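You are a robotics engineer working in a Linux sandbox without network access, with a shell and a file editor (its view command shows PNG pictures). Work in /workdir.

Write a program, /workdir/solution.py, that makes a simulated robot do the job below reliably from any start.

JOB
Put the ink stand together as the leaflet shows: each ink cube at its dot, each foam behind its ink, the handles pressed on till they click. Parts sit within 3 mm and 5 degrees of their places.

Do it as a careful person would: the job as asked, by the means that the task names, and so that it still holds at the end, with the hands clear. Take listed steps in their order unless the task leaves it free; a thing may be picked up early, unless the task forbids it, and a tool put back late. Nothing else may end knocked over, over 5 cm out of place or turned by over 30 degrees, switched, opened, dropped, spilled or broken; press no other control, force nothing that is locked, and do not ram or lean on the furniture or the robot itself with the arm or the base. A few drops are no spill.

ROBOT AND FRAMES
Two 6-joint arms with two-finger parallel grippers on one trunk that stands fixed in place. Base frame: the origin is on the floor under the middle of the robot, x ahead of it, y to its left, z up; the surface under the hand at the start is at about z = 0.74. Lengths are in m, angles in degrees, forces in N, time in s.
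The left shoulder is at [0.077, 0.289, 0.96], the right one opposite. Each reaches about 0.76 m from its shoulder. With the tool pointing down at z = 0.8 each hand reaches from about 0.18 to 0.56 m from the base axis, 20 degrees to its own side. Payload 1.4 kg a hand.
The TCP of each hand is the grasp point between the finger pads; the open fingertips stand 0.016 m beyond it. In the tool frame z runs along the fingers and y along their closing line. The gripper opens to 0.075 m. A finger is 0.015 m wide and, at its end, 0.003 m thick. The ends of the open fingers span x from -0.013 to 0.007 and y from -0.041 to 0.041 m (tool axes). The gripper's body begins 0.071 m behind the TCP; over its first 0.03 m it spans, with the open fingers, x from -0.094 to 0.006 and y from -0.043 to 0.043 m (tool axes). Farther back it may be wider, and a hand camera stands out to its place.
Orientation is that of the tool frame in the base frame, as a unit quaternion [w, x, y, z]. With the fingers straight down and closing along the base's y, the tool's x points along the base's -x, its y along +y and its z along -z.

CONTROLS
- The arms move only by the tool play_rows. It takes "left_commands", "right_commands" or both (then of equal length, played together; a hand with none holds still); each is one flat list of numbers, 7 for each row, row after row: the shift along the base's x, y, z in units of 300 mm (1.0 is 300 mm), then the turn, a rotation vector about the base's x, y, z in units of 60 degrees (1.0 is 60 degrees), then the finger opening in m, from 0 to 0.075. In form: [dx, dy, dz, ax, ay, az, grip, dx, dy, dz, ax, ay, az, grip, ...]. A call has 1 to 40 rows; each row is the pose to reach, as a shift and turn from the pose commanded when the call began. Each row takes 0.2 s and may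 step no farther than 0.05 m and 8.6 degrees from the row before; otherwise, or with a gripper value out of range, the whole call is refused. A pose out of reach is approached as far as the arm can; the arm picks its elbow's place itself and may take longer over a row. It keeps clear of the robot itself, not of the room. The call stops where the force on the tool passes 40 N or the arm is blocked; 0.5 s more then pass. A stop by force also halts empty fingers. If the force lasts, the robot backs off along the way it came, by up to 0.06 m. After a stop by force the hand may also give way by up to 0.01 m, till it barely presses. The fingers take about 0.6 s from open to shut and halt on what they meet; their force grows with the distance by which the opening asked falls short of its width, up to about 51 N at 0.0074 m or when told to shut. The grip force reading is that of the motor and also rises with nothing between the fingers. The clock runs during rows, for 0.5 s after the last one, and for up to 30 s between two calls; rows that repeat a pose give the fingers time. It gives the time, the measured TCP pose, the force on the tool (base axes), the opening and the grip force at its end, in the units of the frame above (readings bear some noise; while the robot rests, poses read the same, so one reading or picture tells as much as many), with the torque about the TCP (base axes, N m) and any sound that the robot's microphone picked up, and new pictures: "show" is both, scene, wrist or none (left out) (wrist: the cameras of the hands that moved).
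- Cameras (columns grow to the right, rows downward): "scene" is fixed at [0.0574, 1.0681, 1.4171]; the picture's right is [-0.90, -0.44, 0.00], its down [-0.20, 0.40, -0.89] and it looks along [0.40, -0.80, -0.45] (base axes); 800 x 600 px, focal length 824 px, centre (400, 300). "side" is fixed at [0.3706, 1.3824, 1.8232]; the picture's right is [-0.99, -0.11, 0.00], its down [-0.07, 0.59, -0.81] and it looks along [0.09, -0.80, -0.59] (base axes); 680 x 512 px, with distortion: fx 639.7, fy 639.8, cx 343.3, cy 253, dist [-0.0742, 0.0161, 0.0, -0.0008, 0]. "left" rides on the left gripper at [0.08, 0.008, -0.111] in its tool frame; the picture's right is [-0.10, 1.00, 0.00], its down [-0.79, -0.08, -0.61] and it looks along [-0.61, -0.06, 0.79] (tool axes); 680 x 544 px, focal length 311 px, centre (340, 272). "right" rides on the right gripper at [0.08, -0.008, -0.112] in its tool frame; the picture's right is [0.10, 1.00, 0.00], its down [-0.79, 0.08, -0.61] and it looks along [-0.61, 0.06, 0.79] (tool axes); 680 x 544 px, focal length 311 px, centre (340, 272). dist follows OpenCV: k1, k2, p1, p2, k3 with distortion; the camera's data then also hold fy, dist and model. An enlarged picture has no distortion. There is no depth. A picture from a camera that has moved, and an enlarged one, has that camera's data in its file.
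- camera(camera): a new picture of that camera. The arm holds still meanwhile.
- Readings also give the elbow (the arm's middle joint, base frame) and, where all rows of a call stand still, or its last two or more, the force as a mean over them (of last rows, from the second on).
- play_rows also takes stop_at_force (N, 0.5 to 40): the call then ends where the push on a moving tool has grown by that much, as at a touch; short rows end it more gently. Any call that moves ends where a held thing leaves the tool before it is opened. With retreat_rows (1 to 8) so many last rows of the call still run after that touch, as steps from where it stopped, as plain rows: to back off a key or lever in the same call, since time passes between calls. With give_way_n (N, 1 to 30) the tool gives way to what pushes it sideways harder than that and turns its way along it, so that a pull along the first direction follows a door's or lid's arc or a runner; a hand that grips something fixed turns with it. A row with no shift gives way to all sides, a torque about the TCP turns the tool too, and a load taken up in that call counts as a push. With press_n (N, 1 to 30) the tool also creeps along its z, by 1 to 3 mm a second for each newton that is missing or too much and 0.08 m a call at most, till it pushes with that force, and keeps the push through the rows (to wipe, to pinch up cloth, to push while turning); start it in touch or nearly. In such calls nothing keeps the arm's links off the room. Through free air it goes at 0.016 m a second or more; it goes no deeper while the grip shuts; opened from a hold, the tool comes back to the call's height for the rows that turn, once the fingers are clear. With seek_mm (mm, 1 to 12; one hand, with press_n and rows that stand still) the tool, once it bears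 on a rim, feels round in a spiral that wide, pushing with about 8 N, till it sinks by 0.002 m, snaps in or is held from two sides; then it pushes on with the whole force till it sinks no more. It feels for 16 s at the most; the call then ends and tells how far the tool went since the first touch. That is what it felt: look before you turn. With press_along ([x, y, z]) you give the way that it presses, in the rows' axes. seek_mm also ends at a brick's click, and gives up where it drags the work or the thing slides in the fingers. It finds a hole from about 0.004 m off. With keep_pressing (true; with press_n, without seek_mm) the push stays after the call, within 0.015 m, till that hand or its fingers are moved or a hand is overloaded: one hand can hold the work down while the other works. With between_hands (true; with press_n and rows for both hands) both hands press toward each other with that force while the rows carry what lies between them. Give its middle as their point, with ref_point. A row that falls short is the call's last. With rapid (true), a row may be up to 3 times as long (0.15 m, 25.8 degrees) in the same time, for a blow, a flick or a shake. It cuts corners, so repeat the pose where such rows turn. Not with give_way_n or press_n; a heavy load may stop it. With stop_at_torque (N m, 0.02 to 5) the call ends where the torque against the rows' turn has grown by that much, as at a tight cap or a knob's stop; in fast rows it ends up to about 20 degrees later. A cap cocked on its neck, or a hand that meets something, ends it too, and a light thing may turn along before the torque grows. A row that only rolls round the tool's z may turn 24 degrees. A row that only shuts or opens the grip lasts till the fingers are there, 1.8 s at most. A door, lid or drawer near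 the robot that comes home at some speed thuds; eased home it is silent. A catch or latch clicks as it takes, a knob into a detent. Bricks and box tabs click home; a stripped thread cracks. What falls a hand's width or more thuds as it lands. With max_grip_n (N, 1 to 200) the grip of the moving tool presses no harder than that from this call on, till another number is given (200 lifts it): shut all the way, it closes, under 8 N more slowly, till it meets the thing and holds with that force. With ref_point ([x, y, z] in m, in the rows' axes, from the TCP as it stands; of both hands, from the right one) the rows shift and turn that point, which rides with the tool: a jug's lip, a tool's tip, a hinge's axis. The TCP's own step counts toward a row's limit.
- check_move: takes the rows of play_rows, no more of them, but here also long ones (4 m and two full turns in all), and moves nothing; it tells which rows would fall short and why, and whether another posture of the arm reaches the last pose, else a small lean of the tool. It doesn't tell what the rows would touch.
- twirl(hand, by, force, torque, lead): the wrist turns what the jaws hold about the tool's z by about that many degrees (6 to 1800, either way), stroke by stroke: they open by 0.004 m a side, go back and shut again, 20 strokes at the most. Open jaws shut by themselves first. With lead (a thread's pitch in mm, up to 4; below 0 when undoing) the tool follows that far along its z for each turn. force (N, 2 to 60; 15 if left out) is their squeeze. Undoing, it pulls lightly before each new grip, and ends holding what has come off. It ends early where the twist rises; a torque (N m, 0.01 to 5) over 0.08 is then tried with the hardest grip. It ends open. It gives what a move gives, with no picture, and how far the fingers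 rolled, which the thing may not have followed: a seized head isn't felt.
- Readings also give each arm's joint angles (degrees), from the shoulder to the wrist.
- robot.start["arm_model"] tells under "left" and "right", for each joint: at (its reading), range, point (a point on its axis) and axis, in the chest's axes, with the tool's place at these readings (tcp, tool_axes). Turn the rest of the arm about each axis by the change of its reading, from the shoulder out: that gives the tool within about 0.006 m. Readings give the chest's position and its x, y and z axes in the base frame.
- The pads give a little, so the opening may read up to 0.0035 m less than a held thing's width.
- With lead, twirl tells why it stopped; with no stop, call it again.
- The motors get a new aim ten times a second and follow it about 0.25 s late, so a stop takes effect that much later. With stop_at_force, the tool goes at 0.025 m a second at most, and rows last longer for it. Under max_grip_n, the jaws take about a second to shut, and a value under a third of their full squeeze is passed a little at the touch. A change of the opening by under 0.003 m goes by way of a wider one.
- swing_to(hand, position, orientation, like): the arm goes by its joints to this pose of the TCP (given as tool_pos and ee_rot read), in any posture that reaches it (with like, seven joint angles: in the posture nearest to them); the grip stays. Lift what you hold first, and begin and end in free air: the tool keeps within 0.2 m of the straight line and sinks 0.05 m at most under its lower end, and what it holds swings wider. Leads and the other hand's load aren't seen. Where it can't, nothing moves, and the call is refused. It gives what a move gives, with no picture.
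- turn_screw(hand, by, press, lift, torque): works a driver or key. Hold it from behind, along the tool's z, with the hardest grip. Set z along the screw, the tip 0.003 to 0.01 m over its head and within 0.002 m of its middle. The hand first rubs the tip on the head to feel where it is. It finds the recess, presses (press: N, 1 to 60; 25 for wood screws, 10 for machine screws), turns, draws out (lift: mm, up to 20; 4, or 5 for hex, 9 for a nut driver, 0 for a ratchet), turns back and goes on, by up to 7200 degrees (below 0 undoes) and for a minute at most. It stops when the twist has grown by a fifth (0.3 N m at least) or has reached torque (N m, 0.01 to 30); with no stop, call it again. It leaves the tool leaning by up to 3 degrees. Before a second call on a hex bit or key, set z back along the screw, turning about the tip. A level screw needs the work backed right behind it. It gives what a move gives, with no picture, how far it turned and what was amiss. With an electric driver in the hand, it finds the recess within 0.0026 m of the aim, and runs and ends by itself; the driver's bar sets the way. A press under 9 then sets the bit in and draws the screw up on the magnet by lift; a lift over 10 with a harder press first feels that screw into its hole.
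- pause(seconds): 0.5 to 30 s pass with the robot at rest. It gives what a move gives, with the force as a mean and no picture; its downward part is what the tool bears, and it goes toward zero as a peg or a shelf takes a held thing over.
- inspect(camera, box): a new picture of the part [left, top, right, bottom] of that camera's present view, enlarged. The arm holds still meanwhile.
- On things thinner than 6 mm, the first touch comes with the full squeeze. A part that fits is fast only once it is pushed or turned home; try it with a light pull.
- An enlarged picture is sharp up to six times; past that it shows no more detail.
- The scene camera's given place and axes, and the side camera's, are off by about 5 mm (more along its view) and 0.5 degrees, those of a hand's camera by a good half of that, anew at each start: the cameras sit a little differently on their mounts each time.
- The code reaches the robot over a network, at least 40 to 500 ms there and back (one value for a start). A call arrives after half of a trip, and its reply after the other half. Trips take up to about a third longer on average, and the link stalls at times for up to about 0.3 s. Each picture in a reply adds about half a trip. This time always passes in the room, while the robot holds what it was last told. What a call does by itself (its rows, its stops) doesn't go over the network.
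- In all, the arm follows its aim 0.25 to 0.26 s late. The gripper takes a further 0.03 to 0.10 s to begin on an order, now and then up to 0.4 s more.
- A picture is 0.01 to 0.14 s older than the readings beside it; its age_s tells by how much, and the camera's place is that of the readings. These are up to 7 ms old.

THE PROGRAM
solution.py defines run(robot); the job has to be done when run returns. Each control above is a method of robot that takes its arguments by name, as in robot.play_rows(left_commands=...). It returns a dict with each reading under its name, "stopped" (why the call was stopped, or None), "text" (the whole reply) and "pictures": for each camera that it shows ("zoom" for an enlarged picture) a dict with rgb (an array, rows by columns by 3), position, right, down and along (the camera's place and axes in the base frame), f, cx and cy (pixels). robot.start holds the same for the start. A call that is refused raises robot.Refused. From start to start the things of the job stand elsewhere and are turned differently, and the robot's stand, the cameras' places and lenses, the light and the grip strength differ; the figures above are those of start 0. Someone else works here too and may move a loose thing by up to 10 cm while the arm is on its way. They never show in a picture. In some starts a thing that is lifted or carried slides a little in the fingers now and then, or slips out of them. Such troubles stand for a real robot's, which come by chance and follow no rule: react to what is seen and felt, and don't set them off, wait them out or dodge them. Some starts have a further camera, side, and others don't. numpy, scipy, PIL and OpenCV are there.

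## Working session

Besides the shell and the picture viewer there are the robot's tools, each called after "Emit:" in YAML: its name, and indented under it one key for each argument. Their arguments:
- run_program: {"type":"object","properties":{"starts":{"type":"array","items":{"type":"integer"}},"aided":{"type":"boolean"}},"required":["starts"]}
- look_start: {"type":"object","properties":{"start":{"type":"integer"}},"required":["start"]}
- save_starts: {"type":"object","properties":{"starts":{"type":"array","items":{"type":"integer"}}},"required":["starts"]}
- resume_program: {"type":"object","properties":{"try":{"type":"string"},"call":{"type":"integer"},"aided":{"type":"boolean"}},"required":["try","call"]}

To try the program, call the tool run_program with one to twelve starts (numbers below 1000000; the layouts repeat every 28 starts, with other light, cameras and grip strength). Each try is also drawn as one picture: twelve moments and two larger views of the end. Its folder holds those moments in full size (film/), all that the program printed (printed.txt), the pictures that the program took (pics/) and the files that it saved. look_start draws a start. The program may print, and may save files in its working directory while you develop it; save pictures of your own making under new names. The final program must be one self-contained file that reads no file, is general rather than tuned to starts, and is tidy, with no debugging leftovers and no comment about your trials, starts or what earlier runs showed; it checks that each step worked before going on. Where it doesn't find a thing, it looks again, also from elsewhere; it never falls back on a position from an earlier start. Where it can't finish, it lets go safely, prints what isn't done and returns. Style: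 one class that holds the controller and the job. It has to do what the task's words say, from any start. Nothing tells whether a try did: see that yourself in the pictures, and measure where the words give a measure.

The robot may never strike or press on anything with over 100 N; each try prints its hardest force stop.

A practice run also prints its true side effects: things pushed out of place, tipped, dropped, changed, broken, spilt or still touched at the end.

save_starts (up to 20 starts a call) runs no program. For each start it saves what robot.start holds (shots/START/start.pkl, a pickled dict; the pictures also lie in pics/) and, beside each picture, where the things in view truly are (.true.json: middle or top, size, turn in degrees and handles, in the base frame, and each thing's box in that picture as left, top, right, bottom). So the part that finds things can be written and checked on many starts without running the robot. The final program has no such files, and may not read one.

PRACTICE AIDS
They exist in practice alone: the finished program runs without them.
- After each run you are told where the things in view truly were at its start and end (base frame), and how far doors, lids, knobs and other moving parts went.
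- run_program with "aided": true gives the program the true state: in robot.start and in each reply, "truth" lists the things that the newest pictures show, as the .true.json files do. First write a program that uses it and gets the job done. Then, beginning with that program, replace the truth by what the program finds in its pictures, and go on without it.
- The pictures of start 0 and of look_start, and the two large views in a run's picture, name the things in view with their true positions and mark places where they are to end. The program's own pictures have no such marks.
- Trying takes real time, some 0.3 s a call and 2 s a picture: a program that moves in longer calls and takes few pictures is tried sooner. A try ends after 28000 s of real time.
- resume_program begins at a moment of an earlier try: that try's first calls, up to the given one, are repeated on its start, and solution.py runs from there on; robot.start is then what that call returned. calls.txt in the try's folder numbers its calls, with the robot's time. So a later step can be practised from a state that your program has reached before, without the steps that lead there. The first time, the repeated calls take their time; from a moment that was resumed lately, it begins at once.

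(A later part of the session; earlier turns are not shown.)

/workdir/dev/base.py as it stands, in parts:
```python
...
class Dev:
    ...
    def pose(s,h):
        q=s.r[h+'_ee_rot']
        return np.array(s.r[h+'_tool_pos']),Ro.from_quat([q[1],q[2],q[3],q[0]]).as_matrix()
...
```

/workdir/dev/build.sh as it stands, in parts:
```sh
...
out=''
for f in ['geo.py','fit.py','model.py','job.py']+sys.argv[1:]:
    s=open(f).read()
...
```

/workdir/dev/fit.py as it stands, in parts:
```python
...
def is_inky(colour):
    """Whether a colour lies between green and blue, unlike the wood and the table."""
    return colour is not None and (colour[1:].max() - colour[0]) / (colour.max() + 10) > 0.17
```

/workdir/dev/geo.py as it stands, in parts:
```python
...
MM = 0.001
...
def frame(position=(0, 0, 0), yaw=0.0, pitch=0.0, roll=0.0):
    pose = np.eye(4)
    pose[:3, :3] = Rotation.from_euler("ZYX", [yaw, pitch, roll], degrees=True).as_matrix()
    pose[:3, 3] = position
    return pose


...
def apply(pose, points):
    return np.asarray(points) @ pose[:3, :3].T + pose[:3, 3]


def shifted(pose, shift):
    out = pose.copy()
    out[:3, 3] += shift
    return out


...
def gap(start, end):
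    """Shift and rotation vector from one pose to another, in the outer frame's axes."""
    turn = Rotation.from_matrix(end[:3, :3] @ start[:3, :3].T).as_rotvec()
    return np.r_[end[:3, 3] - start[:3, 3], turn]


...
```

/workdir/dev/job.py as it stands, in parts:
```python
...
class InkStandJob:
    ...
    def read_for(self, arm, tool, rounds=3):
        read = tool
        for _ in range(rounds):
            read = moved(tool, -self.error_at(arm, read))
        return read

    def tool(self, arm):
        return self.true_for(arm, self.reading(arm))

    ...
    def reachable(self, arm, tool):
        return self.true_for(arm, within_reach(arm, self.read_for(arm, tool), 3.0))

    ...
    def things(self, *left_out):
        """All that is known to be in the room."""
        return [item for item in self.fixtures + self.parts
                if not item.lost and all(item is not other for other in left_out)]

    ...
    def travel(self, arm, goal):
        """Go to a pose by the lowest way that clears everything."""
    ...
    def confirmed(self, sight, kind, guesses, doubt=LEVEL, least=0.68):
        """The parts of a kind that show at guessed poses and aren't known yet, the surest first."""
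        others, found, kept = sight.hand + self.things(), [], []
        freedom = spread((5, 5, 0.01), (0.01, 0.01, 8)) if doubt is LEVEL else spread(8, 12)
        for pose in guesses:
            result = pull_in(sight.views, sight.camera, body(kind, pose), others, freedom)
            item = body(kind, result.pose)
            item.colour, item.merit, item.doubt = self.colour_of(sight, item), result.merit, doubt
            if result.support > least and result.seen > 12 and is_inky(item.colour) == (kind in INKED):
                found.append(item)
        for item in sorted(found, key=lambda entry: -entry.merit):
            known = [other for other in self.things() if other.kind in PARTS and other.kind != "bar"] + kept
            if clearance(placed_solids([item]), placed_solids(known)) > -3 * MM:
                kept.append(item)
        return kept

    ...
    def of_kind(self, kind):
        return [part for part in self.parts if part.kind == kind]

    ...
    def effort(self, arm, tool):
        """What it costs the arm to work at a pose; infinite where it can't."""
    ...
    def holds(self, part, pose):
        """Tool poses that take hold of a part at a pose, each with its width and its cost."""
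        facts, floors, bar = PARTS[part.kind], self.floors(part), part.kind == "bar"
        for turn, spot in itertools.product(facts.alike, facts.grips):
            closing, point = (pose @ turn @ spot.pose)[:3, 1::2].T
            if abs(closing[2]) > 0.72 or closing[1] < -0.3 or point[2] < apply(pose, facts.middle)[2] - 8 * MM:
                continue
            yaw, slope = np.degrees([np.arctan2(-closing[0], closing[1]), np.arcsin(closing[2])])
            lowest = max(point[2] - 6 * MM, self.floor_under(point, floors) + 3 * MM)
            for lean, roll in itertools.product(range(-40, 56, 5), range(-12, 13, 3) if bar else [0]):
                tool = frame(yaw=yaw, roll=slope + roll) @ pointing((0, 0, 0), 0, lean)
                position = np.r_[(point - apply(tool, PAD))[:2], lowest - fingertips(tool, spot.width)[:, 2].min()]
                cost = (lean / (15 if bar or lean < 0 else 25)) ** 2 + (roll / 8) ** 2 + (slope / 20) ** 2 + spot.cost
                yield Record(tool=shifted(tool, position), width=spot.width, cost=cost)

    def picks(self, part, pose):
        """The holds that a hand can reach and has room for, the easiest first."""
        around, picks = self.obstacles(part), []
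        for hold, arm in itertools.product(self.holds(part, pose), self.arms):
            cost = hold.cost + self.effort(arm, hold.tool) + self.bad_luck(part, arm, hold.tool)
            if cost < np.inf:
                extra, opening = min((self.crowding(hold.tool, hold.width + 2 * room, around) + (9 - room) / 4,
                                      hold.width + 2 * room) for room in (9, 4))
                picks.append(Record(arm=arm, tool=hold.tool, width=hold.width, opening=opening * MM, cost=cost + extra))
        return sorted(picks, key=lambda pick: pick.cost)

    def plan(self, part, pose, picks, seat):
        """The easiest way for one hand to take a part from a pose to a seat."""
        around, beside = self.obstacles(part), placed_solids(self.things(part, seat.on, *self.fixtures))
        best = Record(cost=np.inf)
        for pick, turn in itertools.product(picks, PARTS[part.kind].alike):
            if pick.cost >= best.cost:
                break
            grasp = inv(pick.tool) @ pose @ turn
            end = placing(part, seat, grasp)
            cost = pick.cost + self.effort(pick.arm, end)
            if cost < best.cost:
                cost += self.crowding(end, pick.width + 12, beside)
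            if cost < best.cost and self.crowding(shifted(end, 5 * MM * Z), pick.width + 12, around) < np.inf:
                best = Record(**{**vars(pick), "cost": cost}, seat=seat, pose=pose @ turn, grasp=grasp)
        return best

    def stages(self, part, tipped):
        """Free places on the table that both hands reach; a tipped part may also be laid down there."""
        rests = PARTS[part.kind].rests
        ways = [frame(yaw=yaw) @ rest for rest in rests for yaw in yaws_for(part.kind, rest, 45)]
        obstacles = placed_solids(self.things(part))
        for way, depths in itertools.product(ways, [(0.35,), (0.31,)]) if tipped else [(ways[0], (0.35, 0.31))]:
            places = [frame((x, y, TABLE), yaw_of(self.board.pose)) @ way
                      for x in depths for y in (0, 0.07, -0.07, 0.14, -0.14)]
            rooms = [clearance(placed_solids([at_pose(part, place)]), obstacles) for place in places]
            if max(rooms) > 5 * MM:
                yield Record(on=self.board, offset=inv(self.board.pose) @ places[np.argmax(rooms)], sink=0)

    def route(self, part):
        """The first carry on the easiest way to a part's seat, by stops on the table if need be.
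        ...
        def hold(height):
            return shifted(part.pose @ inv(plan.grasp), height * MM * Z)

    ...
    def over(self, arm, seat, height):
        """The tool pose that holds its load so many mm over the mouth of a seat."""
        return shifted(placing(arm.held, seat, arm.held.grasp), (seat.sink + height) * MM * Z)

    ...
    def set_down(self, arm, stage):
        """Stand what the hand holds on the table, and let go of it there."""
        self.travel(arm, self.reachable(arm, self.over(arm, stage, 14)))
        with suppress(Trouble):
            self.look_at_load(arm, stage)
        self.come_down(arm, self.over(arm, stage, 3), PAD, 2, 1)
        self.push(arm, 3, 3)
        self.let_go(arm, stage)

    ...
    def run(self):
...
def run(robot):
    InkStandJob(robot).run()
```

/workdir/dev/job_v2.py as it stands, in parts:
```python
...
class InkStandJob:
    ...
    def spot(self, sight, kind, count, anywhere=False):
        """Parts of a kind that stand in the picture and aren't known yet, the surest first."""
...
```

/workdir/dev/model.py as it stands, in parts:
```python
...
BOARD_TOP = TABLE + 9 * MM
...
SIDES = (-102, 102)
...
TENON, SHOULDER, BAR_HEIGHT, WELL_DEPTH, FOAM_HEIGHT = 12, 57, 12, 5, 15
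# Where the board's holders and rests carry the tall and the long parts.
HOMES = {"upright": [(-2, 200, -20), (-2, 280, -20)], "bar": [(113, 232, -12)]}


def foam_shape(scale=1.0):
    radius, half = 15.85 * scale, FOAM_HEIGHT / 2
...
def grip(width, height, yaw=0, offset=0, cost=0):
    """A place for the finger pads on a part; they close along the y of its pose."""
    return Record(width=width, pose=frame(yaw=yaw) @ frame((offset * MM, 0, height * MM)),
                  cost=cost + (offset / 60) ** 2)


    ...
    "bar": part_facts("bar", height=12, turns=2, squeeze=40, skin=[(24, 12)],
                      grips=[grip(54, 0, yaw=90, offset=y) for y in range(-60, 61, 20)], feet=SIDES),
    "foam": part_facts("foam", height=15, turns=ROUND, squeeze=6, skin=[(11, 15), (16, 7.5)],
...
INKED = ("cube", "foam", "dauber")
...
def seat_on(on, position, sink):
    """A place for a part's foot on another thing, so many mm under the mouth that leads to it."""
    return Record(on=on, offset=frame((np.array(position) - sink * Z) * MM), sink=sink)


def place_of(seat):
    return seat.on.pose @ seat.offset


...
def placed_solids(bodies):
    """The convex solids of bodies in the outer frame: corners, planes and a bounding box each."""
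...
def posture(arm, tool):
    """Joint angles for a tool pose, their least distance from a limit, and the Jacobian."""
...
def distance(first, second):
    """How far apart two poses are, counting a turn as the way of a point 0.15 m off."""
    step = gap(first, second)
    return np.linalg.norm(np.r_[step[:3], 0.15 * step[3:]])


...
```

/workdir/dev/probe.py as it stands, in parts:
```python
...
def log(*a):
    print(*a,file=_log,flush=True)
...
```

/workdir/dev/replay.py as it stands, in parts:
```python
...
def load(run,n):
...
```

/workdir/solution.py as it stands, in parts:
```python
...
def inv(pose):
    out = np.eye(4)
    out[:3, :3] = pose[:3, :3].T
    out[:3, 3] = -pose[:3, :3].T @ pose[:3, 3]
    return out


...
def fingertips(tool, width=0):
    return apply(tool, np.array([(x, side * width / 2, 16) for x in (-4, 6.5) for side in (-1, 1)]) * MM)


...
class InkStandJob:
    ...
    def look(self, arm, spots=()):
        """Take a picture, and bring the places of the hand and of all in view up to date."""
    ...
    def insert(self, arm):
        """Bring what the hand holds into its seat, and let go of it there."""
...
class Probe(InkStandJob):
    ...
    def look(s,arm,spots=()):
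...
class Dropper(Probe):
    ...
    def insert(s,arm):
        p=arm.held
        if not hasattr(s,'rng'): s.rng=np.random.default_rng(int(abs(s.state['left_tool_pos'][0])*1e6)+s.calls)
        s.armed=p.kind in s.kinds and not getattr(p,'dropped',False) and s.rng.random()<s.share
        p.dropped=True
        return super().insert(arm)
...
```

```bash
cd /workdir/runs; ls 026_start103 | head -20; ls 026_start103/film; sed -n 203,210p 026_start103/calls.txt | cut -c1-1800
```

```text
A020.pkl
A048.pkl
A076.pkl
A112.pkl
A135.pkl
A164.pkl
A195.pkl
A211.pkl
A223.pkl
A236.pkl
A244.pkl
A252.pkl
A260.pkl
A268.pkl
A276.pkl
A284.pkl
A292.pkl
A300.pkl
L001_0.jpg
L002_0.jpg
00_0s.png
01_21s.png
02_60s.png
03_84s.png
04_106s.png
05_137s.png
06_189s.png
07_238s.png
08_294s.png
09_392s.png
10_609s.png
11_747s.png
203 310.7 s play_rows
204 311.8 s play_rows
205 313.6 s play_rows
206 313.8 s camera
207 314.1 s inspect
208 319.1 s play_rows
209 320.7 s play_rows
210 321.8 s play_rows
```

```bash
cd /workdir/runs; cat > ../dev/t39.py <<'E'
import re,glob,sys,numpy as np
rows=[]
for f in sorted(glob.glob('0[12]*_start*/log.txt')):
    if int(f[:3])<15: continue
    L=open(f).read().split('\n');kind=None;st=None
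    for i,l in enumerate(L):
        if l.startswith('PLAN'): kind=l.split()[1];gripped=False;helds=[];longs=False;pushed=False
        if kind and "max_grip_n" in l and "200" not in l.split('max_grip_n')[1]: gripped=True
        if kind and gripped:
            m=re.search(r'play#\d+ t=\S+ . n=(\d+)',l)
            if m: last=int(m.group(1))
            if 'down x' in l: gripped=False;kind=None;continue
            m=re.search(r'held (\w+) \[(.*?)\]',l)
            if m:
                v=[float(x) for x in m.group(2).replace('|','').split()]
                helds.append(v);rows.append((f[:-8],kind,len(helds),last,v,l.split()[-1]))
import collections
for kind in ('cube','upright','bar','foam','handle'):
    R=[r for r in rows if r[1]==kind and r[2]>(2 if kind=='foam' else 1)]
    V=np.array([r[4] for r in R]);print(kind,len(R),'sd',V.std(0).round(2))
    for r in R:
        if max(abs(r[4][0]),abs(r[4][2]))>1.4 or max(map(abs,r[4][3:5]))>2.5: print('   ',*r)
print('first looks')
for kind in ('cube','upright','bar','foam','handle'):
    R=[r for r in rows if r[1]==kind and r[2]==(2 if kind=='foam' else 1)]
    V=np.array([r[4] for r in R]);print(kind,len(R),'sd',V.std(0).round(2))
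    for r in R:
        if max(abs(r[4][0]),abs(r[4][2]))>2.4 or max(map(abs,r[4][3:5]))>3.5: print('   ',*r)
E
python3 ../dev/t39.py
```

```text
cube 278 sd [0.75 0.09 0.87 0.15 0.79 0.16]
    020_start16 cube 2 21 [1.1, -0.2, 0.8, 0.5, -2.7, 0.7] look20
    020_start17 cube 2 10 [-0.1, 0.1, 3.0, -0.1, -1.2, 0.2] look6
    020_start19 cube 2 21 [0.3, -0.1, 2.5, 0.4, -3.8, 0.6] look20
    020_start4 cube 2 10 [-0.2, 0.2, 4.6, -0.4, -1.5, -0.1] look6
    020_start6 cube 2 22 [1.0, -0.0, 3.9, 0.2, 0.1, 0.2] look13
    024_start38 cube 2 22 [0.8, 0.0, 2.4, -0.0, -1.5, -0.1] look14
    024_start38 cube 3 3 [11.8, 1.1, -10.9, 0.3, 9.0, 0.1] look64
    025_start27 cube 2 22 [0.0, 0.1, 3.4, -0.2, -4.1, -0.0] look20
    026_start103 cube 2 22 [-0.4, 0.1, 2.5, -0.2, -2.1, 0.0] look16
upright 210 sd [0.87 0.14 1.49 0.14 1.82 0.21]
    020_start16 upright 2 12 [0.7, -0.0, -1.5, 0.1, 0.4, 0.2] look39
    021_start5 upright 2 19 [-6.1, 0.5, 16.7, -0.9, -23.6, 1.3] look69
    023_start23 upright 2 17 [-2.5, -0.3, 2.8, 0.4, -4.1, 0.2] look27
    023_start23 upright 2 16 [1.3, 0.6, -4.4, -0.2, 0.1, -0.5] look56
    024_start32 upright 2 12 [1.0, 0.0, -1.6, 0.0, 1.1, 0.3] look36
    024_start33 upright 3 3 [5.1, 0.1, -1.5, -0.1, 4.6, 1.0] look40
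    024_start35 upright 3 3 [6.3, 0.5, -0.7, -0.4, 7.0, 0.8] look30
    024_start35 upright 2 17 [-1.0, 0.1, 2.9, 0.1, 0.3, 0.2] look37
    024_start36 upright 2 16 [0.6, -0.1, -2.5, -0.0, -0.8, -0.2] look35
    024_start38 upright 2 21 [3.2, 1.0, -10.7, 0.0, -1.6, -0.5] look108
    025_start47 upright 3 3 [5.5, 0.3, 0.2, -0.5, 6.0, 0.9] look48
bar 74 sd [0.29 0.1  0.39 0.8  0.29 0.24]
    024_start35 bar 2 20 [-2.1, -0.2, 1.5, -0.7, -0.1, 0.3] look56
    024_start36 bar 2 20 [0.1, 0.4, 0.3, -3.6, 2.0, 1.1] look49
    025_start27 bar 2 19 [0.4, 0.1, 1.9, -4.0, 1.2, 1.6] look46
    026_start101 bar 2 18 [0.4, 0.4, -1.5, -2.8, 0.0, 0.5] look41
foam 228 sd [0.33 0.1  0.51 0.12 0.15 0.09]
    020_start12 foam 3 24 [-2.5, 0.1, 4.4, 0.4, -0.6, -0.3] look51
    020_start4 foam 4 3 [-2.9, -0.4, 4.6, 0.6, -0.6, -0.5] look50
    025_start43 foam 3 23 [2.3, 0.2, 1.7, 0.5, -0.4, -0.4] look50
    026_start101 foam 3 18 [0.9, 0.0, 2.8, 0.0, -0.8, -0.0] look57
handle 229 sd [0.74 0.1  0.97 0.09 0.33 0.07]
    025_start38 handle 2 27 [1.6, -0.1, 3.4, 0.1, 0.2, -0.0] look88
    026_start101 handle 2 15 [11.1, 0.9, 13.3, -0.7, -0.2, 0.4] look88
first looks
cube 154 sd [1.09 0.19 1.1  0.29 0.88 0.35]
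    020_start4 cube 1 5 [2.2, 0.0, -2.9, 0.5, 1.2, 0.5] look19
    024_start38 cube 1 5 [-11.5, 1.8, 11.4, -0.2, -8.1, 0.1] look62
upright 127 sd [1.92 0.42 1.39 0.37 2.13 0.5 ]
    020_start17 upright 1 5 [-2.1, -0.2, 2.3, 0.5, -3.6, 1.0] look26
    023_start23 upright 1 5 [2.6, 0.1, -0.7, 0.3, 1.9, 0.7] look38
    023_start23 upright 1 5 [19.7, -0.3, -3.0, -0.1, 22.3, 0.5] look55
    024_start31 upright 1 5 [0.6, 0.6, -7.1, 0.3, -2.5, -0.0] look36
    024_start35 upright 1 5 [-2.6, -0.5, -1.3, 0.4, -2.3, 0.2] look36
    024_start38 upright 1 5 [-2.6, 2.4, 10.3, -0.9, 2.6, -0.4] look107
    026_start103 upright 1 5 [3.4, -0.1, 6.2, -0.2, 0.7, -0.4] look36
bar 41 sd [0.5  0.18 0.44 0.55 0.12 0.2 ]
foam 123 sd [0.85 0.11 1.2  0.23 0.37 0.1 ]
    024_start28 foam 2 5 [-3.1, 0.3, 4.5, 0.0, -0.8, -0.0] look49
    024_start28 foam 2 5 [-3.4, 0.3, 4.8, 0.1, -1.0, -0.1] look57
    024_start29 foam 2 5 [-3.3, 0.3, 4.7, 0.1, -0.9, -0.1] look50
    024_start30 foam 2 5 [-2.5, 0.2, 3.7, 0.0, -0.7, -0.0] look49
    024_start31 foam 2 5 [-3.0, 0.2, 4.4, 0.1, -0.7, -0.1] look53
    024_start36 foam 2 5 [-3.4, 0.2, 4.6, 0.2, -1.3, -0.1] look56
    025_start39 foam 2 5 [-2.4, 0.2, 2.9, -0.8, -1.5, 0.2] look53
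    025_start41 foam 2 5 [-3.0, 0.3, 3.9, 0.4, -1.3, -0.2] look70
    025_start43 foam 2 5 [-2.7, 0.1, 4.2, 0.0, -0.7, -0.0] look49
    025_start46 foam 2 5 [2.0, -0.1, -2.8, -0.2, 0.8, 0.1] look57
    025_start46 foam 2 5 [-3.5, 0.4, 4.7, 0.2, -1.7, -0.1] look73
handle 129 sd [0.46 0.45 0.55 0.39 0.47 0.31]
```

```bash
cd /workdir/dev; cat replay.py; cat > t40.py <<'E'
import sys,glob,pickle,re,os
sys.path.insert(0,'/workdir');os.chdir('/tmp')
import solution as S
from solution import *
sys.modules['__main__'].__dict__.update(vars(S))
for d in sorted(glob.glob('/workdir/runs/0[12]*_start*')):
    if int(d.split('/')[-1][:3])<19 or not os.path.exists(d+'/log.txt'): continue
    L=open(d+'/log.txt').read()
    m=re.search(r'held bar .* look(\d+)',L)
    if not m: continue
    n=int(m.group(1))
    try: st,arm,spots,vs=pickle.load(open(f'{d}/S{n:03d}.pkl','rb'))
    except Exception as e: print(d,e);continue
    g=arm.held.grasp; t=inv(g)
    tips=fingertips(t,54)*1000
    w=tips[:,0]>0
    print(d.split('/')[-1],'DROP' if 'left the tool' in L else '    ','along',tips[:,1].mean().round(0),'tip z near/far',np.sort(tips[~w,2]).round(1),np.sort(tips[w,2]).round(1),'roll',np.degrees(np.arcsin(t[2,1])).round(1))
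E
python3 t40.py 2>&1 | tail -50
```

```text
import pickle,sys,os
os.chdir('/workdir/pics')
exec(open('/workdir/dev/job.py').read().replace('from model import *','sys.path.insert(0,"/workdir/dev")\nfrom model import *'))
exec(open('/workdir/dev/probe.py').read().replace("open('log.txt','w')","sys.stdout"))
def load(run,n):
    name=n if isinstance(n,str) else f'S{n:03d}'
    st,arm,spots,vs=pickle.load(open(f'/workdir/runs/{run}/{name}.pkl','rb'))
    j=Probe.__new__(Probe);vars(j).update(st);j.n=getattr(j,'n',1)-1
    fix(j)
    views=[make_view(dict(rgb=cv2.imdecode(b,1),right=T[:3,0],down=T[:3,1],along=T[:3,2],position=T[:3,3],f=f,cx=c[0]+.5,cy=c[1]+.5)) for b,T,f,c in vs]
    j.pictures=lambda a,s=():views
    return j,arm,spots
019_start3      along 21.0 tip z near/far [-8.3 -7.4] [-3.4 -2.5] roll 5.2
019_start4 DROP along 21.0 tip z near/far [-6.6 -4.8] [2.1 3.9] roll 9.4
020_start12      along 21.0 tip z near/far [-5.5 -4.6] [3.1 4. ] roll 9.1
020_start16      along 41.0 tip z near/far [-4.7 -2. ] [4.  6.7] roll 9.2
020_start17      along 21.0 tip z near/far [-4.9 -3.1] [3.5 5.3] roll 8.9
020_start18      along 40.0 tip z near/far [-7.6 -5. ] [0.4 3.1] roll 8.6
020_start19      along 40.0 tip z near/far [-7.1 -4.4] [-1.8  0.9] roll 5.6
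020_start20      along 22.0 tip z near/far [-8.6 -7.7] [2.3 3.3] roll 11.7
020_start4      along 21.0 tip z near/far [-8.3 -6.5] [-0.1  1.7] roll 8.8
020_start6      along 22.0 tip z near/far [-5.9 -5. ] [2.7 3.6] roll 9.2
021_start5      along 3.0 tip z near/far [-7.7 -7.7] [3.8 3.8] roll 12.3
023_start24      along 42.0 tip z near/far [-5.2 -3.4] [3.3 5. ] roll 9.0
023_start25      along 40.0 tip z near/far [-7.4 -4.7] [1.1 3.8] roll 9.1
024_start28      along 21.0 tip z near/far [-7.3 -5.5] [1.1 3. ] roll 9.0
024_start29      along 21.0 tip z near/far [-6.4 -4.6] [1.9 3.7] roll 8.8
024_start30      along 21.0 tip z near/far [-6.2 -5.3] [5.  5.9] roll 12.0
024_start31      along 21.0 tip z near/far [-8.2 -6.3] [0.3 2.1] roll 9.0
024_start32      along 21.0 tip z near/far [-7.2 -5.4] [1.2 3. ] roll 9.0
024_start33      along 3.0 tip z near/far [-6.1 -6.1] [5. 5.] roll 11.9
024_start34      along 22.0 tip z near/far [-9.2 -8.3] [-1. -0.] roll 8.8
024_start35      along 21.0 tip z near/far [-7.8 -6.8] [0.8 1.7] roll 9.1
024_start36      along 40.0 tip z near/far [-6.6 -3.9] [1.7 4.4] roll 8.8
024_start37      along 22.0 tip z near/far [-5.7 -4. ] [2.9 4.7] roll 9.2
Traceback (most recent call last):
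  File "/workdir/dev/t40.py", line 14, in <module>
    g=arm.held.grasp; t=inv(g)
      ^^^^^^^^^^^^^^
AttributeError: 'NoneType' object has no attribute 'grasp'
```

```bash
cd /workdir/runs; grep -n "DROP\|ADVANCE handle\|TROUBLE\|PLAN handle\| search\|end handle\|end dauber" 026_start10[124]/log.txt | cut -c1-230 | sed 's/log.txt//' | grep -v "foam"
```

```text
026_start101/:410:ADVANCE handle try 1 call 290 look 68
026_start101/:411:PLAN handle right cost 3.33 yaw -0 lean 40 -> yaw 45 lean 40 w 20  (599.1 -139.7 749.0 | -45.5 0.0 -0.0)
026_start101/:428: * DROP handle row 5 (598.8 -98.1 856.0 | -37.8 -1.0 -0.1)
026_start101/:429: * TROUBLE dropped on purpose
026_start101/:430: * end handle NOT PLACED [57.7 -239.7 -69.3 | -0.7 -0.9 -45.1] 0.90 cpu=2
026_start101/:434:ADVANCE handle try 2 call 306 look 71
026_start101/:440: * search handle found looks 72-72 cpu=5  (597.0 -141.1 749.0 | -0.4 -0.0 -0.0)
026_start101/:443:PLAN handle right cost 3.42 yaw 15 lean 40 -> yaw 45 lean 40 w 20  (597.0 -141.2 749.0 | -30.4 -0.0 -0.0)
026_start101/:509: * end dauber placed [0.8 1.8 0.0 | 0.0 -0.0 -0.0] 0.83 cpu=11
026_start101/:510:ADVANCE handle try 1 call 358 look 84
026_start101/:511:PLAN handle right cost 1.98 yaw -0 lean 35 -> yaw 14 lean 35 w 20  (608.4 -208.1 749.0 | -15.5 0.0 -0.0)
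026_start101/:528: * DROP handle row 17 (538.0 36.7 856.5 | -0.1 -0.0 0.1)
026_start101/:529: * TROUBLE dropped on purpose
026_start101/:530: * end handle NOT PLACED [69.3 -245.7 -72.2 | -0.5 -0.5 -14.8] 0.88 cpu=2
026_start101/:545:ADVANCE handle try 2 call 384 look 89
026_start101/:546:PLAN handle left cost 1.02 yaw -0 lean 25 -> yaw -16 lean 25 w 20  (348.3 -0.9 740.0 | 14.5 0.0 0.0)
026_start101/:589: * end dauber placed [1.2 0.1 0.0 | 0.0 -0.0 0.0] 0.88 cpu=6
026_start101/:590:ADVANCE handle try 1 call 415 look 97
026_start101/:591:PLAN handle right cost 1.26 yaw -0 lean 25 -> yaw 30 lean 25 w 20  (607.4 -275.8 749.0 | -30.5 0.0 -0.0)
026_start101/:635: * end dauber placed [0.2 0.9 0.0 | 0.0 0.0 0.0] 0.84 cpu=3
026_start102/:455:ADVANCE handle try 1 call 321 look 74
026_start102/:456:PLAN handle right cost 2.60 yaw 15 lean 40 -> yaw 15 lean 40 w 20  (594.7 -174.5 749.0 | 0.0 0.0 -0.0)
026_start102/:500: * end dauber placed [0.9 0.8 0.0 | 0.0 0.0 -0.1] 0.82 cpu=5
026_start102/:501:ADVANCE handle try 1 call 354 look 82
026_start102/:502:PLAN handle right cost 1.47 yaw 0 lean 30 -> yaw 15 lean 30 w 20  (585.9 -269.9 749.0 | -15.0 0.0 0.0)
026_start102/:550: * end dauber placed [-0.6 1.0 0.0 | 0.0 -0.0 -0.0] 0.83 cpu=5
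026_start102/:551:ADVANCE handle try 1 call 388 look 91
026_start102/:552:PLAN handle right cost 1.00 yaw 0 lean 25 -> yaw 0 lean 25 w 20  (599.7 -327.3 749.0 | 0.0 0.0 -0.0)
026_start102/:568: * DROP handle row 15 (526.4 -78.6 852.9 | 0.1 0.3 -0.4)
026_start102/:569: * TROUBLE dropped on purpose
026_start102/:570: * end handle NOT PLACED [70.3 -250.8 -69.4 | -0.3 -0.1 -0.0] 0.91 cpu=1
026_start102/:577: * TROUBLE the handle doesn't show in the hand
026_start102/:587:ADVANCE handle try 2 call 413 look 96
026_start102/:588:PLAN handle right cost 1.00 yaw 0 lean 25 -> yaw 0 lean 25 w 20  (365.1 -2.7 740.0 | 0.0 0.0 -0.0)
026_start102/:633: * end dauber placed [1.6 0.4 0.0 | 0.0 -0.0 -0.1] 0.82 cpu=7
026_start104/:462:ADVANCE handle try 1 call 318 look 75
026_start104/:463:PLAN handle right cost 2.70 yaw 0 lean 40 -> yaw 30 lean 40 w 20  (617.4 -142.3 749.0 | -29.8 0.0 -0.0)
026_start104/:479: * DROP handle row 18 (545.1 93.4 856.9 | -0.2 -0.3 -0.0)
026_start104/:480: * TROUBLE dropped on purpose
026_start104/:481: * end handle NOT PLACED [69.8 -238.8 -71.0 | -1.2 0.9 -29.9] 0.80 cpu=1
026_start104/:485:ADVANCE handle try 2 call 334 look 78
026_start104/:521: * search handle found looks 79-85 cpu=82  (540.9 90.5 838.0 | 0.2 0.0 0.0)
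026_start104/:525:PLAN handle left cost 0.68 yaw -15 lean 20 -> yaw -15 lean 20 w 20  (540.9 90.5 838.0 | 0.2 0.0 0.0)
026_start104/:530: * TROUBLE the handle isn't where it was
026_start104/:531: * end handle NOT PLACED [-2.6 -4.0 0.0 | 0.0 -0.0 -0.0] 0.80 cpu=84
026_start104/:535:ADVANCE handle try 3 call 366 look 87
026_start104/:556: * search handle found looks 88-91 cpu=58  (539.1 93.2 838.0 | 0.2 0.0 -0.0)
026_start104/:559:PLAN handle left cost 0.66 yaw 0 lean 20 -> yaw -15 lean 20 w 20  (539.1 93.1 838.0 | 15.2 0.0 0.0)
026_start104/:564: * TROUBLE the handle isn't where it was
026_start104/:565: * end handle NOT PLACED [-4.5 -1.6 -0.0 | -0.0 0.0 15.4] 0.61 cpu=60
026_start104/:569:ADVANCE handle try 4 call 386 look 93
026_start104/:590: * search handle found looks 94-97 cpu=62  (539.1 93.2 838.0 | -0.1 0.0 0.0)
026_start104/:593:PLAN handle left cost 0.74 yaw -30 lean 20 -> yaw -15 lean 20 w 20  (539.1 93.1 838.0 | -15.1 0.0 0.0)
026_start104/:598: * TROUBLE the handle isn't where it was
026_start104/:599: * end handle NOT PLACED [-4.5 -1.4 -0.0 | -0.0 0.0 -15.1] 0.58 cpu=64
026_start104/:603:ADVANCE handle try 1 call 406 look 99
026_start104/:604:PLAN handle right cost 2.68 yaw 0 lean 40 -> yaw 30 lean 40 w 20  (617.2 -209.4 749.0 | -29.8 0.0 -0.0)
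026_start104/:636: * end dauber placed [-0.6 1.4 0.0 | 0.0 -0.0 -0.1] 0.78 cpu=3
026_start104/:637:ADVANCE handle try 1 call 430 look 105
026_start104/:638:PLAN handle right cost 1.98 yaw 0 lean 35 -> yaw 15 lean 35 w 20  (617.9 -277.4 749.0 | -14.8 0.0 -0.0)
026_start104/:654: * DROP handle row 1 (614.6 -276.9 839.5 | -14.7 0.3 0.3)
026_start104/:655: * TROUBLE dropped on purpose
026_start104/:656: * end handle NOT PLACED [69.7 -311.4 -70.0 | 0.2 0.2 -14.8] 0.82 cpu=2
026_start104/:660:ADVANCE handle try 2 call 446 look 108
026_start104/:666: * search handle found looks 109-109 cpu=7  (614.1 -277.4 749.0 | 0.2 -0.0 -0.0)
026_start104/:669:PLAN handle right cost 2.00 yaw -15 lean 35 -> yaw 15 lean 35 w 20  (614.1 -277.4 749.0 | -29.8 -0.0 -0.0)
026_start104/:718: * end dauber placed [1.8 0.3 0.0 | -0.0 -0.0 -0.0] 0.81 cpu=12
026_start104/:719:ADVANCE handle try 5 call 486 look 119
026_start104/:761: * TROUBLE the handle wasn't found
026_start104/:762: * search handle LOST looks 120-128 cpu=116  (539.1 93.1 838.0 | -15.1 0.0 0.0)
026_start104/:763: * end handle NOT PLACED [-4.9 118.0 0.0 | -0.0 0.0 -15.3] 0.58 cpu=116
026_start104/:767:ADVANCE handle try 9 call 518 look 128
026_start104/:810: * search handle found looks 129-137 cpu=116  (468.0 -102.5 778.8 | -177.3 84.2 180.0)
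026_start104/:813:PLAN handle right cost 3.83 yaw -0 lean 0 -> yaw 94 lean 0 w 20 STAGE (468.1 -102.7 778.8 | 96.4 29.8 96.7)
026_start104/:818: * TROUBLE the handle isn't where it was
026_start104/:819: * end handle NOT PLACED [-75.9 -77.7 -59.2 | 47.2 87.8 46.8] 0.70 cpu=145
026_start104/:823:ADVANCE handle try 10 call 555 look 139
026_start104/:870: * TROUBLE the handle wasn't found
026_start104/:871: * search handle LOST looks 140-148 cpu=122  (468.1 -102.7 778.8 | 96.4 29.8 96.7)
026_start104/:872: * end handle NOT PLACED [-76.0 -78.6 -59.2 | 47.4 87.7 47.0] 0.70 cpu=122
026_start104/:876: * TROUBLE the handle couldn't be put in its place
```

```bash
cd /workdir/runs/026_start104; sed -n 485,521p log.txt | cut -c1-200; python3 - <<'E'
import cv2,numpy as np
ims=[cv2.imread(f'L{n:03d}_0.jpg') for n in (79,80,81,82,83,84)]
cv2.imwrite('/workdir/pics/m.png',np.vstack([np.hstack(ims[:3]),np.hstack(ims[3:])])[::1,::1])
E
```

```text
ADVANCE handle try 2 call 334 look 78
  play#335 t=434.1 r n=30 read 269.8 -328.5 948.3 lag [-0.2 1.4 -1.7 | 0.3 0.2 0.2] op 12.1 F [1.1, -0.2, 0.1] 
  play#336 t=438.9 l n=20 read 503.7 102.4 896.4 lag [0.0 0.9 1.8 | -0.0 0.1 -0.2] op 75.0 F [-2.5, 1.6, -1.5] 
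look79 #338 l cpu=0.3 surprise [0.2 0.4 0.2 | -0.1 -0.1 0.1] boa1.00/61 bas0.87/105 sto0.84/215 cub0.99/50 cub0.86/66 cub0.83/82 upr0.89/16 upr0.91/45 bar0.69/412 foa0.92/62 foa0.93/41 foa0.93/15 han0
     truth handle est-true [-86.8  18.5  97.6] tilt 96 0.5
spot handle n=62 
spot handle n=72 ASKEW
  play#339 t=462.1 l n=7 read 542.4 41.7 886.8 lag [-0.1 0.2 3.1 | -0.2 0.2 -0.2] op 75.0 F [-1.2, 2.3, -0.1] 
look80 #341 l cpu=0.3 surprise [-0.5 0.1 0.1 | 0.0 0.0 -0.0] boa1.00/63 bas0.47/22 sto0.66/12 upr0.97/23 upr0.79/14 bar0.63/381 foa0.90/71 foa0.94/54 foa0.87/20 han0.80/131!LOST han0.87/41
     truth handle est-true [-86.9  18.5  97.6] tilt 96 0.5
spot handle n=61 
spot handle n=72 ASKEW
  play#342 t=480.1 l n=11 read 503.4 197.3 891.1 lag [-0.3 -0.9 -2.3 | 0.4 0.1 -0.1] op 75.0 F [2.7, 0.1, 0.3] 
look81 #344 l cpu=0.3 surprise [-0.4 -1.2 -0.1 | 0.1 -0.0 -0.2] boa1.00/64 bas0.87/159 sto0.82/230 cub0.93/11 cub0.99/49 cub1.00/75 upr0.91/43 bar0.73/348 foa0.92/62 foa0.94/29 foa0.95/12 han0.80/131!
     truth handle est-true [-86.9  18.3  97.6] tilt 96 0.5
spot handle n=61 
spot handle n=72 ASKEW
  play#345 t=505.0 l n=13 read 374.8 42.8 894.7 lag [-0.3 0.4 -2.1 | -0.2 0.4 -0.3] op 75.0 F [2.5, 0.1, 0.1] 
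look82 #347 l cpu=0.3 surprise [0.5 -0.0 0.3 | -0.1 0.1 0.1] boa0.90/107 bas0.86/197 sto0.85/147 cub0.63/28 cub0.82/126 cub0.93/75 upr0.96/32 bar0.77/147 foa0.98/16 foa0.97/40 foa0.93/11 han0.80/131!L
     truth handle est-true [-86.7  18.5  97.6] tilt 96 0.5
spot handle n=63 
  play#348 t=515.6 l n=17 read 523.5 275.2 897.6 lag [-0.6 -1.7 1.3 | 0.2 0.1 0.1] op 75.0 F [-1.2, 0.2, 1.0] 
look83 #350 l cpu=0.3 surprise [-0.4 -1.3 0.0 | 0.1 -0.1 -0.2] boa1.00/58 bas0.85/91 sto0.78/196 cub0.94/44 upr0.90/70 bar0.71/235 foa0.85/54 han0.80/131!LOST
     truth handle est-true [-86.7  18.3  97.6] tilt 96 0.5
spot handle n=51 
  play#351 t=523.7 l n=9 read 415.5 257.6 893.9 lag [0.6 -0.4 -1.1 | -0.2 0.2 0.0] op 75.0 F [2.3, 0.2, -0.1] 
look84 #353 l cpu=0.3 surprise [0.4 1.0 0.0 | 0.0 -0.0 0.1] boa0.83/92 bas0.80/156 sto0.84/123 cub0.93/29 cub0.99/33 cub0.94/99 upr0.61/8 upr0.93/40 bar0.77/183 foa1.00/29 foa1.00/20 foa0.95/13 han0.8
     truth handle est-true [-86.8  18.2  97.6] tilt 96 0.5
spot handle n=56 
  play#354 t=533.0 l n=11 read 271.0 329.4 951.2 lag [1.1 -1.3 0.7 | -0.1 -0.1 0.1] op 75.0 F [0.6, -0.7, 0.1] 
  play#355 t=537.8 r n=19 read 501.8 -105.2 904.0 lag [0.5 1.0 1.1 | 0.5 -0.0 0.4] op 75.0 F [0.3, -0.7, -0.4] 
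look85 #357 r cpu=0.4 surprise [1.3 -0.6 -0.2 | 0.1 -0.1 -0.1] boa1.00/59 bas0.87/126 sto0.76/9 cub0.98/49 cub0.98/49 cub1.00/15 upr0.64/14 upr0.48/13 bar0.70/297 foa0.89/29 foa0.96/57 foa0.90/15 han0
     moved handle [-0.8 1.1 0.0 | -0.0 0.0 0.0] (616.7 -208.9 749.0 | 0.2 0.0 -0.0) look85
     truth handle est-true [-86.5  18.5  97.6] tilt 96 0.5
spot handle n=67  
      (540.9 90.5 838.0 | 0.2 0.0 0.0) 12 None
 * search handle found looks 79-85 cpu=82  (540.9 90.5 838.0 | 0.2 0.0 0.0)
```

View /workdir/pics/m.png

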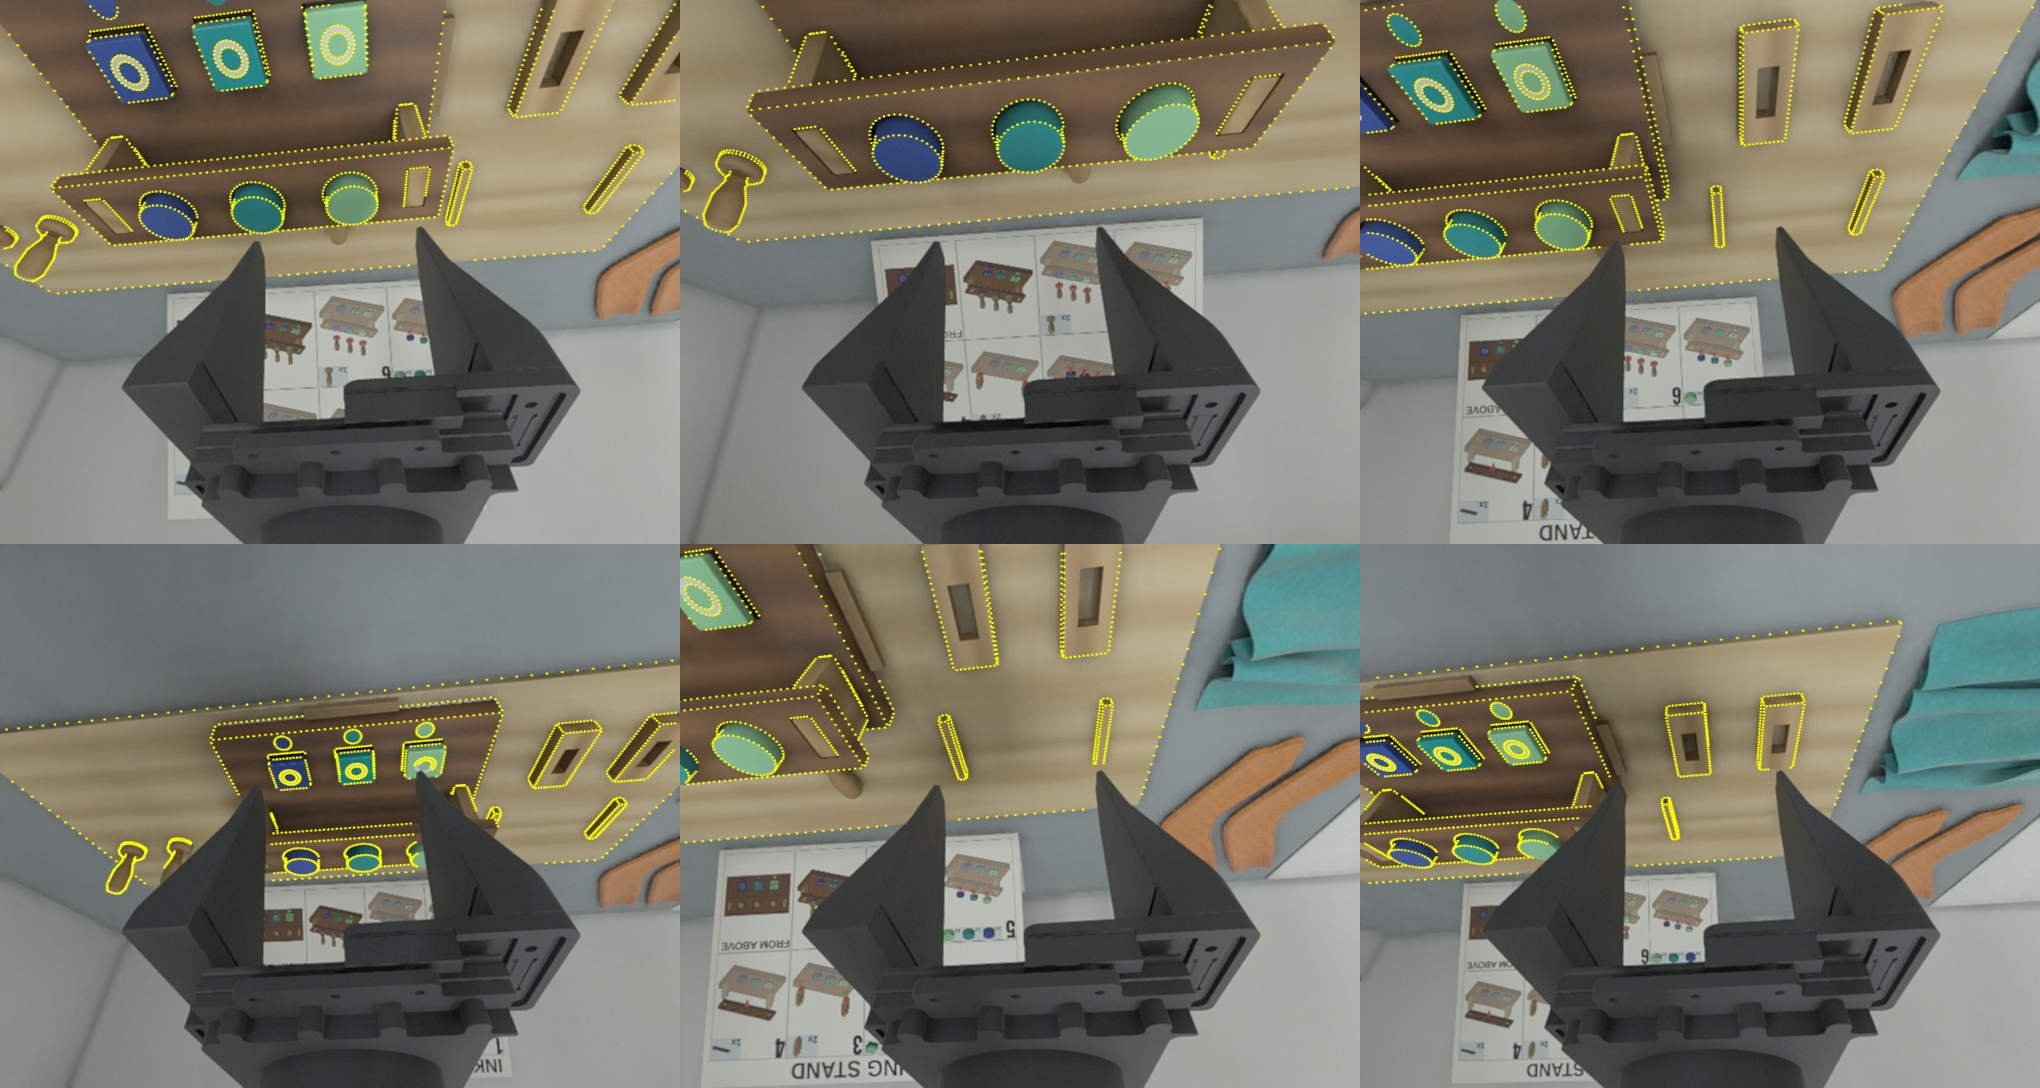

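```bash
cd /workdir/dev; cp job.py job_v6.py; cp model.py model_v6.py; python3 - <<'E'
def sub(f,a,b):
    s=open(f).read(); assert s.count(a)==1,(f,a,s.count(a)); open(f,'w').write(s.replace(a,b))
sub('model.py','''"bar": [(113, 232, -12)]}
''','''"bar": [(113, 232, -12)]}
# On the uprights' holders, once they are empty, the bar is in easy reach and has room for the fingers beneath it.
PERCH = (-2, 258, -8)
''')
sub('model.py','''grips=[grip(54, 0, yaw=90, offset=y) for y in range(-60, 61, 20)], feet=SIDES),''',
 '''grips=[grip(54, -2, yaw=90, offset=y) for y in range(-100, 101, 20)], feet=SIDES),''')
sub('model.py','''    return Record(width=width, pose=frame(yaw=yaw) @ frame((offset * MM, 0, height * MM)),
                  cost=cost + (offset / 60) ** 2)''','''    return Record(width=width, pose=frame(yaw=yaw) @ frame((offset * MM, 0, height * MM)), offset=offset, cost=cost)''')
sub('job.py','''        """Tool poses that take hold of a part at a pose, each with its width and its cost."""''',
'''        """Tool poses that take hold of a part at a pose, each with its width, its cost and its risk.

        A far bar can be had only with the hand rolled, or by an end. Such a hold is weak, and each
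        metre of a carry adds its risk to the cost.
        """''')
sub('job.py','''point[2] < apply(pose, facts.middle)[2] - 8 * MM:''','''point[2] < apply(pose, facts.middle)[2] - 9 * MM:''')
sub('job.py','''            for lean, roll in itertools.product(range(-40, 56, 5), range(-12, 13, 3) if bar else [0]):
''','''            bite = (point[2] - lowest) / MM + BAR_HEIGHT
            rolls = [roll for roll in range(-12, 13, 3) if bite - spot.width * np.radians(abs(roll)) > 3]
            for lean, roll in itertools.product(range(-40, 56, 5), rolls if bar else [0]):
''')
sub('job.py','''                yield Record(tool=shifted(tool, position), width=spot.width, cost=cost)
''','''                yield Record(tool=shifted(tool, position), width=spot.width, cost=cost + (spot.offset / 60) ** 2,
                             risk=1.5 * roll ** 2 + (spot.offset / 36) ** 4)
''')
sub('job.py','''                picks.append(Record(arm=arm, tool=hold.tool, width=hold.width, opening=opening * MM, cost=cost + extra))
''','''                picks.append(Record(**{**vars(hold), "cost": cost + extra}, arm=arm, opening=opening * MM))
''')
sub('job.py','''            cost = pick.cost + self.effort(pick.arm, end)
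''','''            cost = pick.cost + pick.risk * distance(pick.tool, end) + self.effort(pick.arm, end)
''')
sub('job.py','''        obstacles = placed_solids(self.things(part))
        for way, depths''','''        obstacles = placed_solids(self.things(part))
        if part.kind == "bar" and all(upright.placed for upright in self.of_kind("upright")):
            yield seat_on(self.board, PERCH, 0)
        for way, depths''')
sub('job.py','''        """Stand what the hand holds on the table, and let go of it there."""
        self.travel(arm, self.reachable(arm, self.over(arm, stage, 14)))
''','''        """Stand what the hand holds on a stage and let go of it; the bar goes round the base, to stay low."""
        goal = self.reachable(arm, self.over(arm, stage, 14))
        if arm.held.kind == "bar" and place_of(stage)[2, 3] > BOARD_TOP:
            self.travel(arm, self.reachable(arm, shifted(self.tool(arm), gap(self.tool(arm), goal)[1] * Y)))
        self.travel(arm, goal)
''')
sub('job.py','''            if result.support > least and result.seen > 12 and is_inky(item.colour) == (kind in INKED):
''','''            coloured = item.colour is not None and is_inky(item.colour) == (kind in INKED)
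            if result.support > least and result.seen > 12 and coloured:
''')
E
cat > t41.py <<'E'
import sys,re,glob,time
exec(open('/workdir/dev/replay.py').read())
import io,contextlib
def desc(j,v,part):
    t=v.pose@inv(v.grasp);g=inv(v.grasp);tips=fingertips(g,54)*1000
    e=place_of(v.seat)@inv(v.grasp)
    return f"{v.arm.hand[0]} cost {v.cost:.1f} off {tips[:,1].mean():.0f} roll {np.degrees(np.arcsin(g[2,1])):.0f} lean {np.degrees(np.arcsin(g[1,2])):.0f} camside {np.sign(t[1,0]):.0f} tips {tips[:2,2].round(0)} m {posture(v.arm,j.read_for(v.arm,t)).margin:.0f}/{posture(v.arm,j.read_for(v.arm,e)).margin:.0f} -> "+('SEAT' if v.seat is part.seat else str((v.seat.offset[:3,3]*1000).round()))
for d in sorted(glob.glob('/workdir/runs/02[56]_start*')):
    L=open(d+'/log.txt').read();m=re.search(r'ADVANCE bar try 1 call (\d+)',L);run=d.split('/')[-1]
    j,_,_=load(run,f'A{int(m.group(1)):03d}');bar=j.of_kind('bar')[0]
    t0=time.time();v=j.route(bar);s=desc(j,v,bar)+f' {time.time()-t0:.1f}s'
    if v.seat is not bar.seat:
        bar.pose=place_of(v.seat);s+=' || '+desc(j,j.route(bar),bar)
    print(run[4:],s)
E
python3 t41.py
```

```text
start27 l cost 10.0 off -23 roll -6 lean -5 camside -1 tips [-1. -7.] m 8/28 -> [ -2. 258.  -8.] 5.5s || l cost 2.4 off 17 roll 0 lean -10 camside 1 tips [-8. -8.] m 40/5 -> SEAT
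start38 l cost 18.5 off -18 roll 9 lean -5 camside 1 tips [-6.  2.] m 10/27 -> [ -2. 258.  -8.] 5.7s || l cost 0.9 off 18 roll 0 lean 0 camside 1 tips [-8. -8.] m 29/11 -> SEAT
start39 l cost 18.0 off -18 roll 9 lean -0 camside 1 tips [-7.  1.] m 18/29 -> [ -2. 258.  -8.] 5.8s || l cost 1.0 off 18 roll 0 lean 0 camside 1 tips [-8. -8.] m 29/10 -> SEAT
start40 l cost 7.7 off 21 roll 3 lean -10 camside 1 tips [-5. -2.] m 6/14 -> SEAT 2.9s
start41 l cost 10.4 off -24 roll -6 lean -15 camside -1 tips [-1. -7.] m 10/22 -> [ -2. 258.  -8.] 9.1s || l cost 6.7 off 56 roll 0 lean -15 camside -1 tips [-8. -8.] m 34/2 -> SEAT
start42 l cost 19.0 off -23 roll -9 lean -5 camside -1 tips [ 1. -7.] m 8/26 -> [ -2. 258.  -8.] 5.1s || l cost 3.3 off 16 roll 0 lean -15 camside 1 tips [-8. -8.] m 30/4 -> SEAT
start43 l cost 31.4 off -22 roll -12 lean -0 camside -1 tips [ 4. -7.] m 11/31 -> [ -2. 258.  -8.] 3.8s || l cost 2.1 off 17 roll 0 lean -10 camside 1 tips [-8. -8.] m 34/8 -> SEAT
start44 l cost 18.6 off -23 roll -9 lean -5 camside -1 tips [ 1. -7.] m 9/27 -> [ -2. 258.  -8.] 4.3s || l cost 3.2 off 16 roll 0 lean -15 camside 1 tips [-8. -8.] m 32/5 -> SEAT
start45 l cost 18.1 off -22 roll -9 lean -0 camside -1 tips [ 1. -7.] m 12/32 -> [ -2. 258.  -8.] 4.5s || l cost 1.4 off 17 roll 0 lean -5 camside 1 tips [-8. -8.] m 37/8 -> SEAT
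start46 l cost 10.7 off -23 roll -6 lean -10 camside -1 tips [-1. -7.] m 7/27 -> [ -2. 258.  -8.] 5.2s || l cost 4.0 off 16 roll 0 lean -15 camside 1 tips [-8. -8.] m 34/2 -> SEAT
start47 l cost 12.9 off -22 roll 3 lean -35 camside 1 tips [-1.  2.] m 5/20 -> SEAT 5.9s
start48 l cost 18.8 off -22 roll -9 lean -0 camside -1 tips [ 1. -7.] m 9/31 -> [ -2. 258.  -8.] 4.3s || l cost 1.5 off 17 roll 0 lean -10 camside 1 tips [-8. -8.] m 34/9 -> SEAT
start101 l cost 18.3 off -22 roll -9 lean -0 camside -1 tips [ 1. -7.] m 11/32 -> [ -2. 258.  -8.] 4.6s || l cost 1.5 off 17 roll 0 lean -10 camside 1 tips [-8. -8.] m 38/9 -> SEAT
start102 l cost 10.8 off -23 roll -6 lean -10 camside -1 tips [-1. -7.] m 7/27 -> [ -2. 258.  -8.] 5.1s || l cost 4.0 off 16 roll 0 lean -15 camside 1 tips [-8. -8.] m 33/2 -> SEAT
start103 l cost 9.5 off -23 roll -6 lean -5 camside -1 tips [-1. -7.] m 11/25 -> [ -2. 258.  -8.] 5.1s || l cost 3.8 off 16 roll 0 lean -15 camside 1 tips [-8. -8.] m 38/3 -> SEAT
start104 l cost 19.3 off -22 roll -9 lean -0 camside -1 tips [ 1. -7.] m 7/31 -> [ -2. 258.  -8.] 4.6s || l cost 1.5 off 17 roll 0 lean -10 camside 1 tips [-8. -8.] m 35/9 -> SEAT
```

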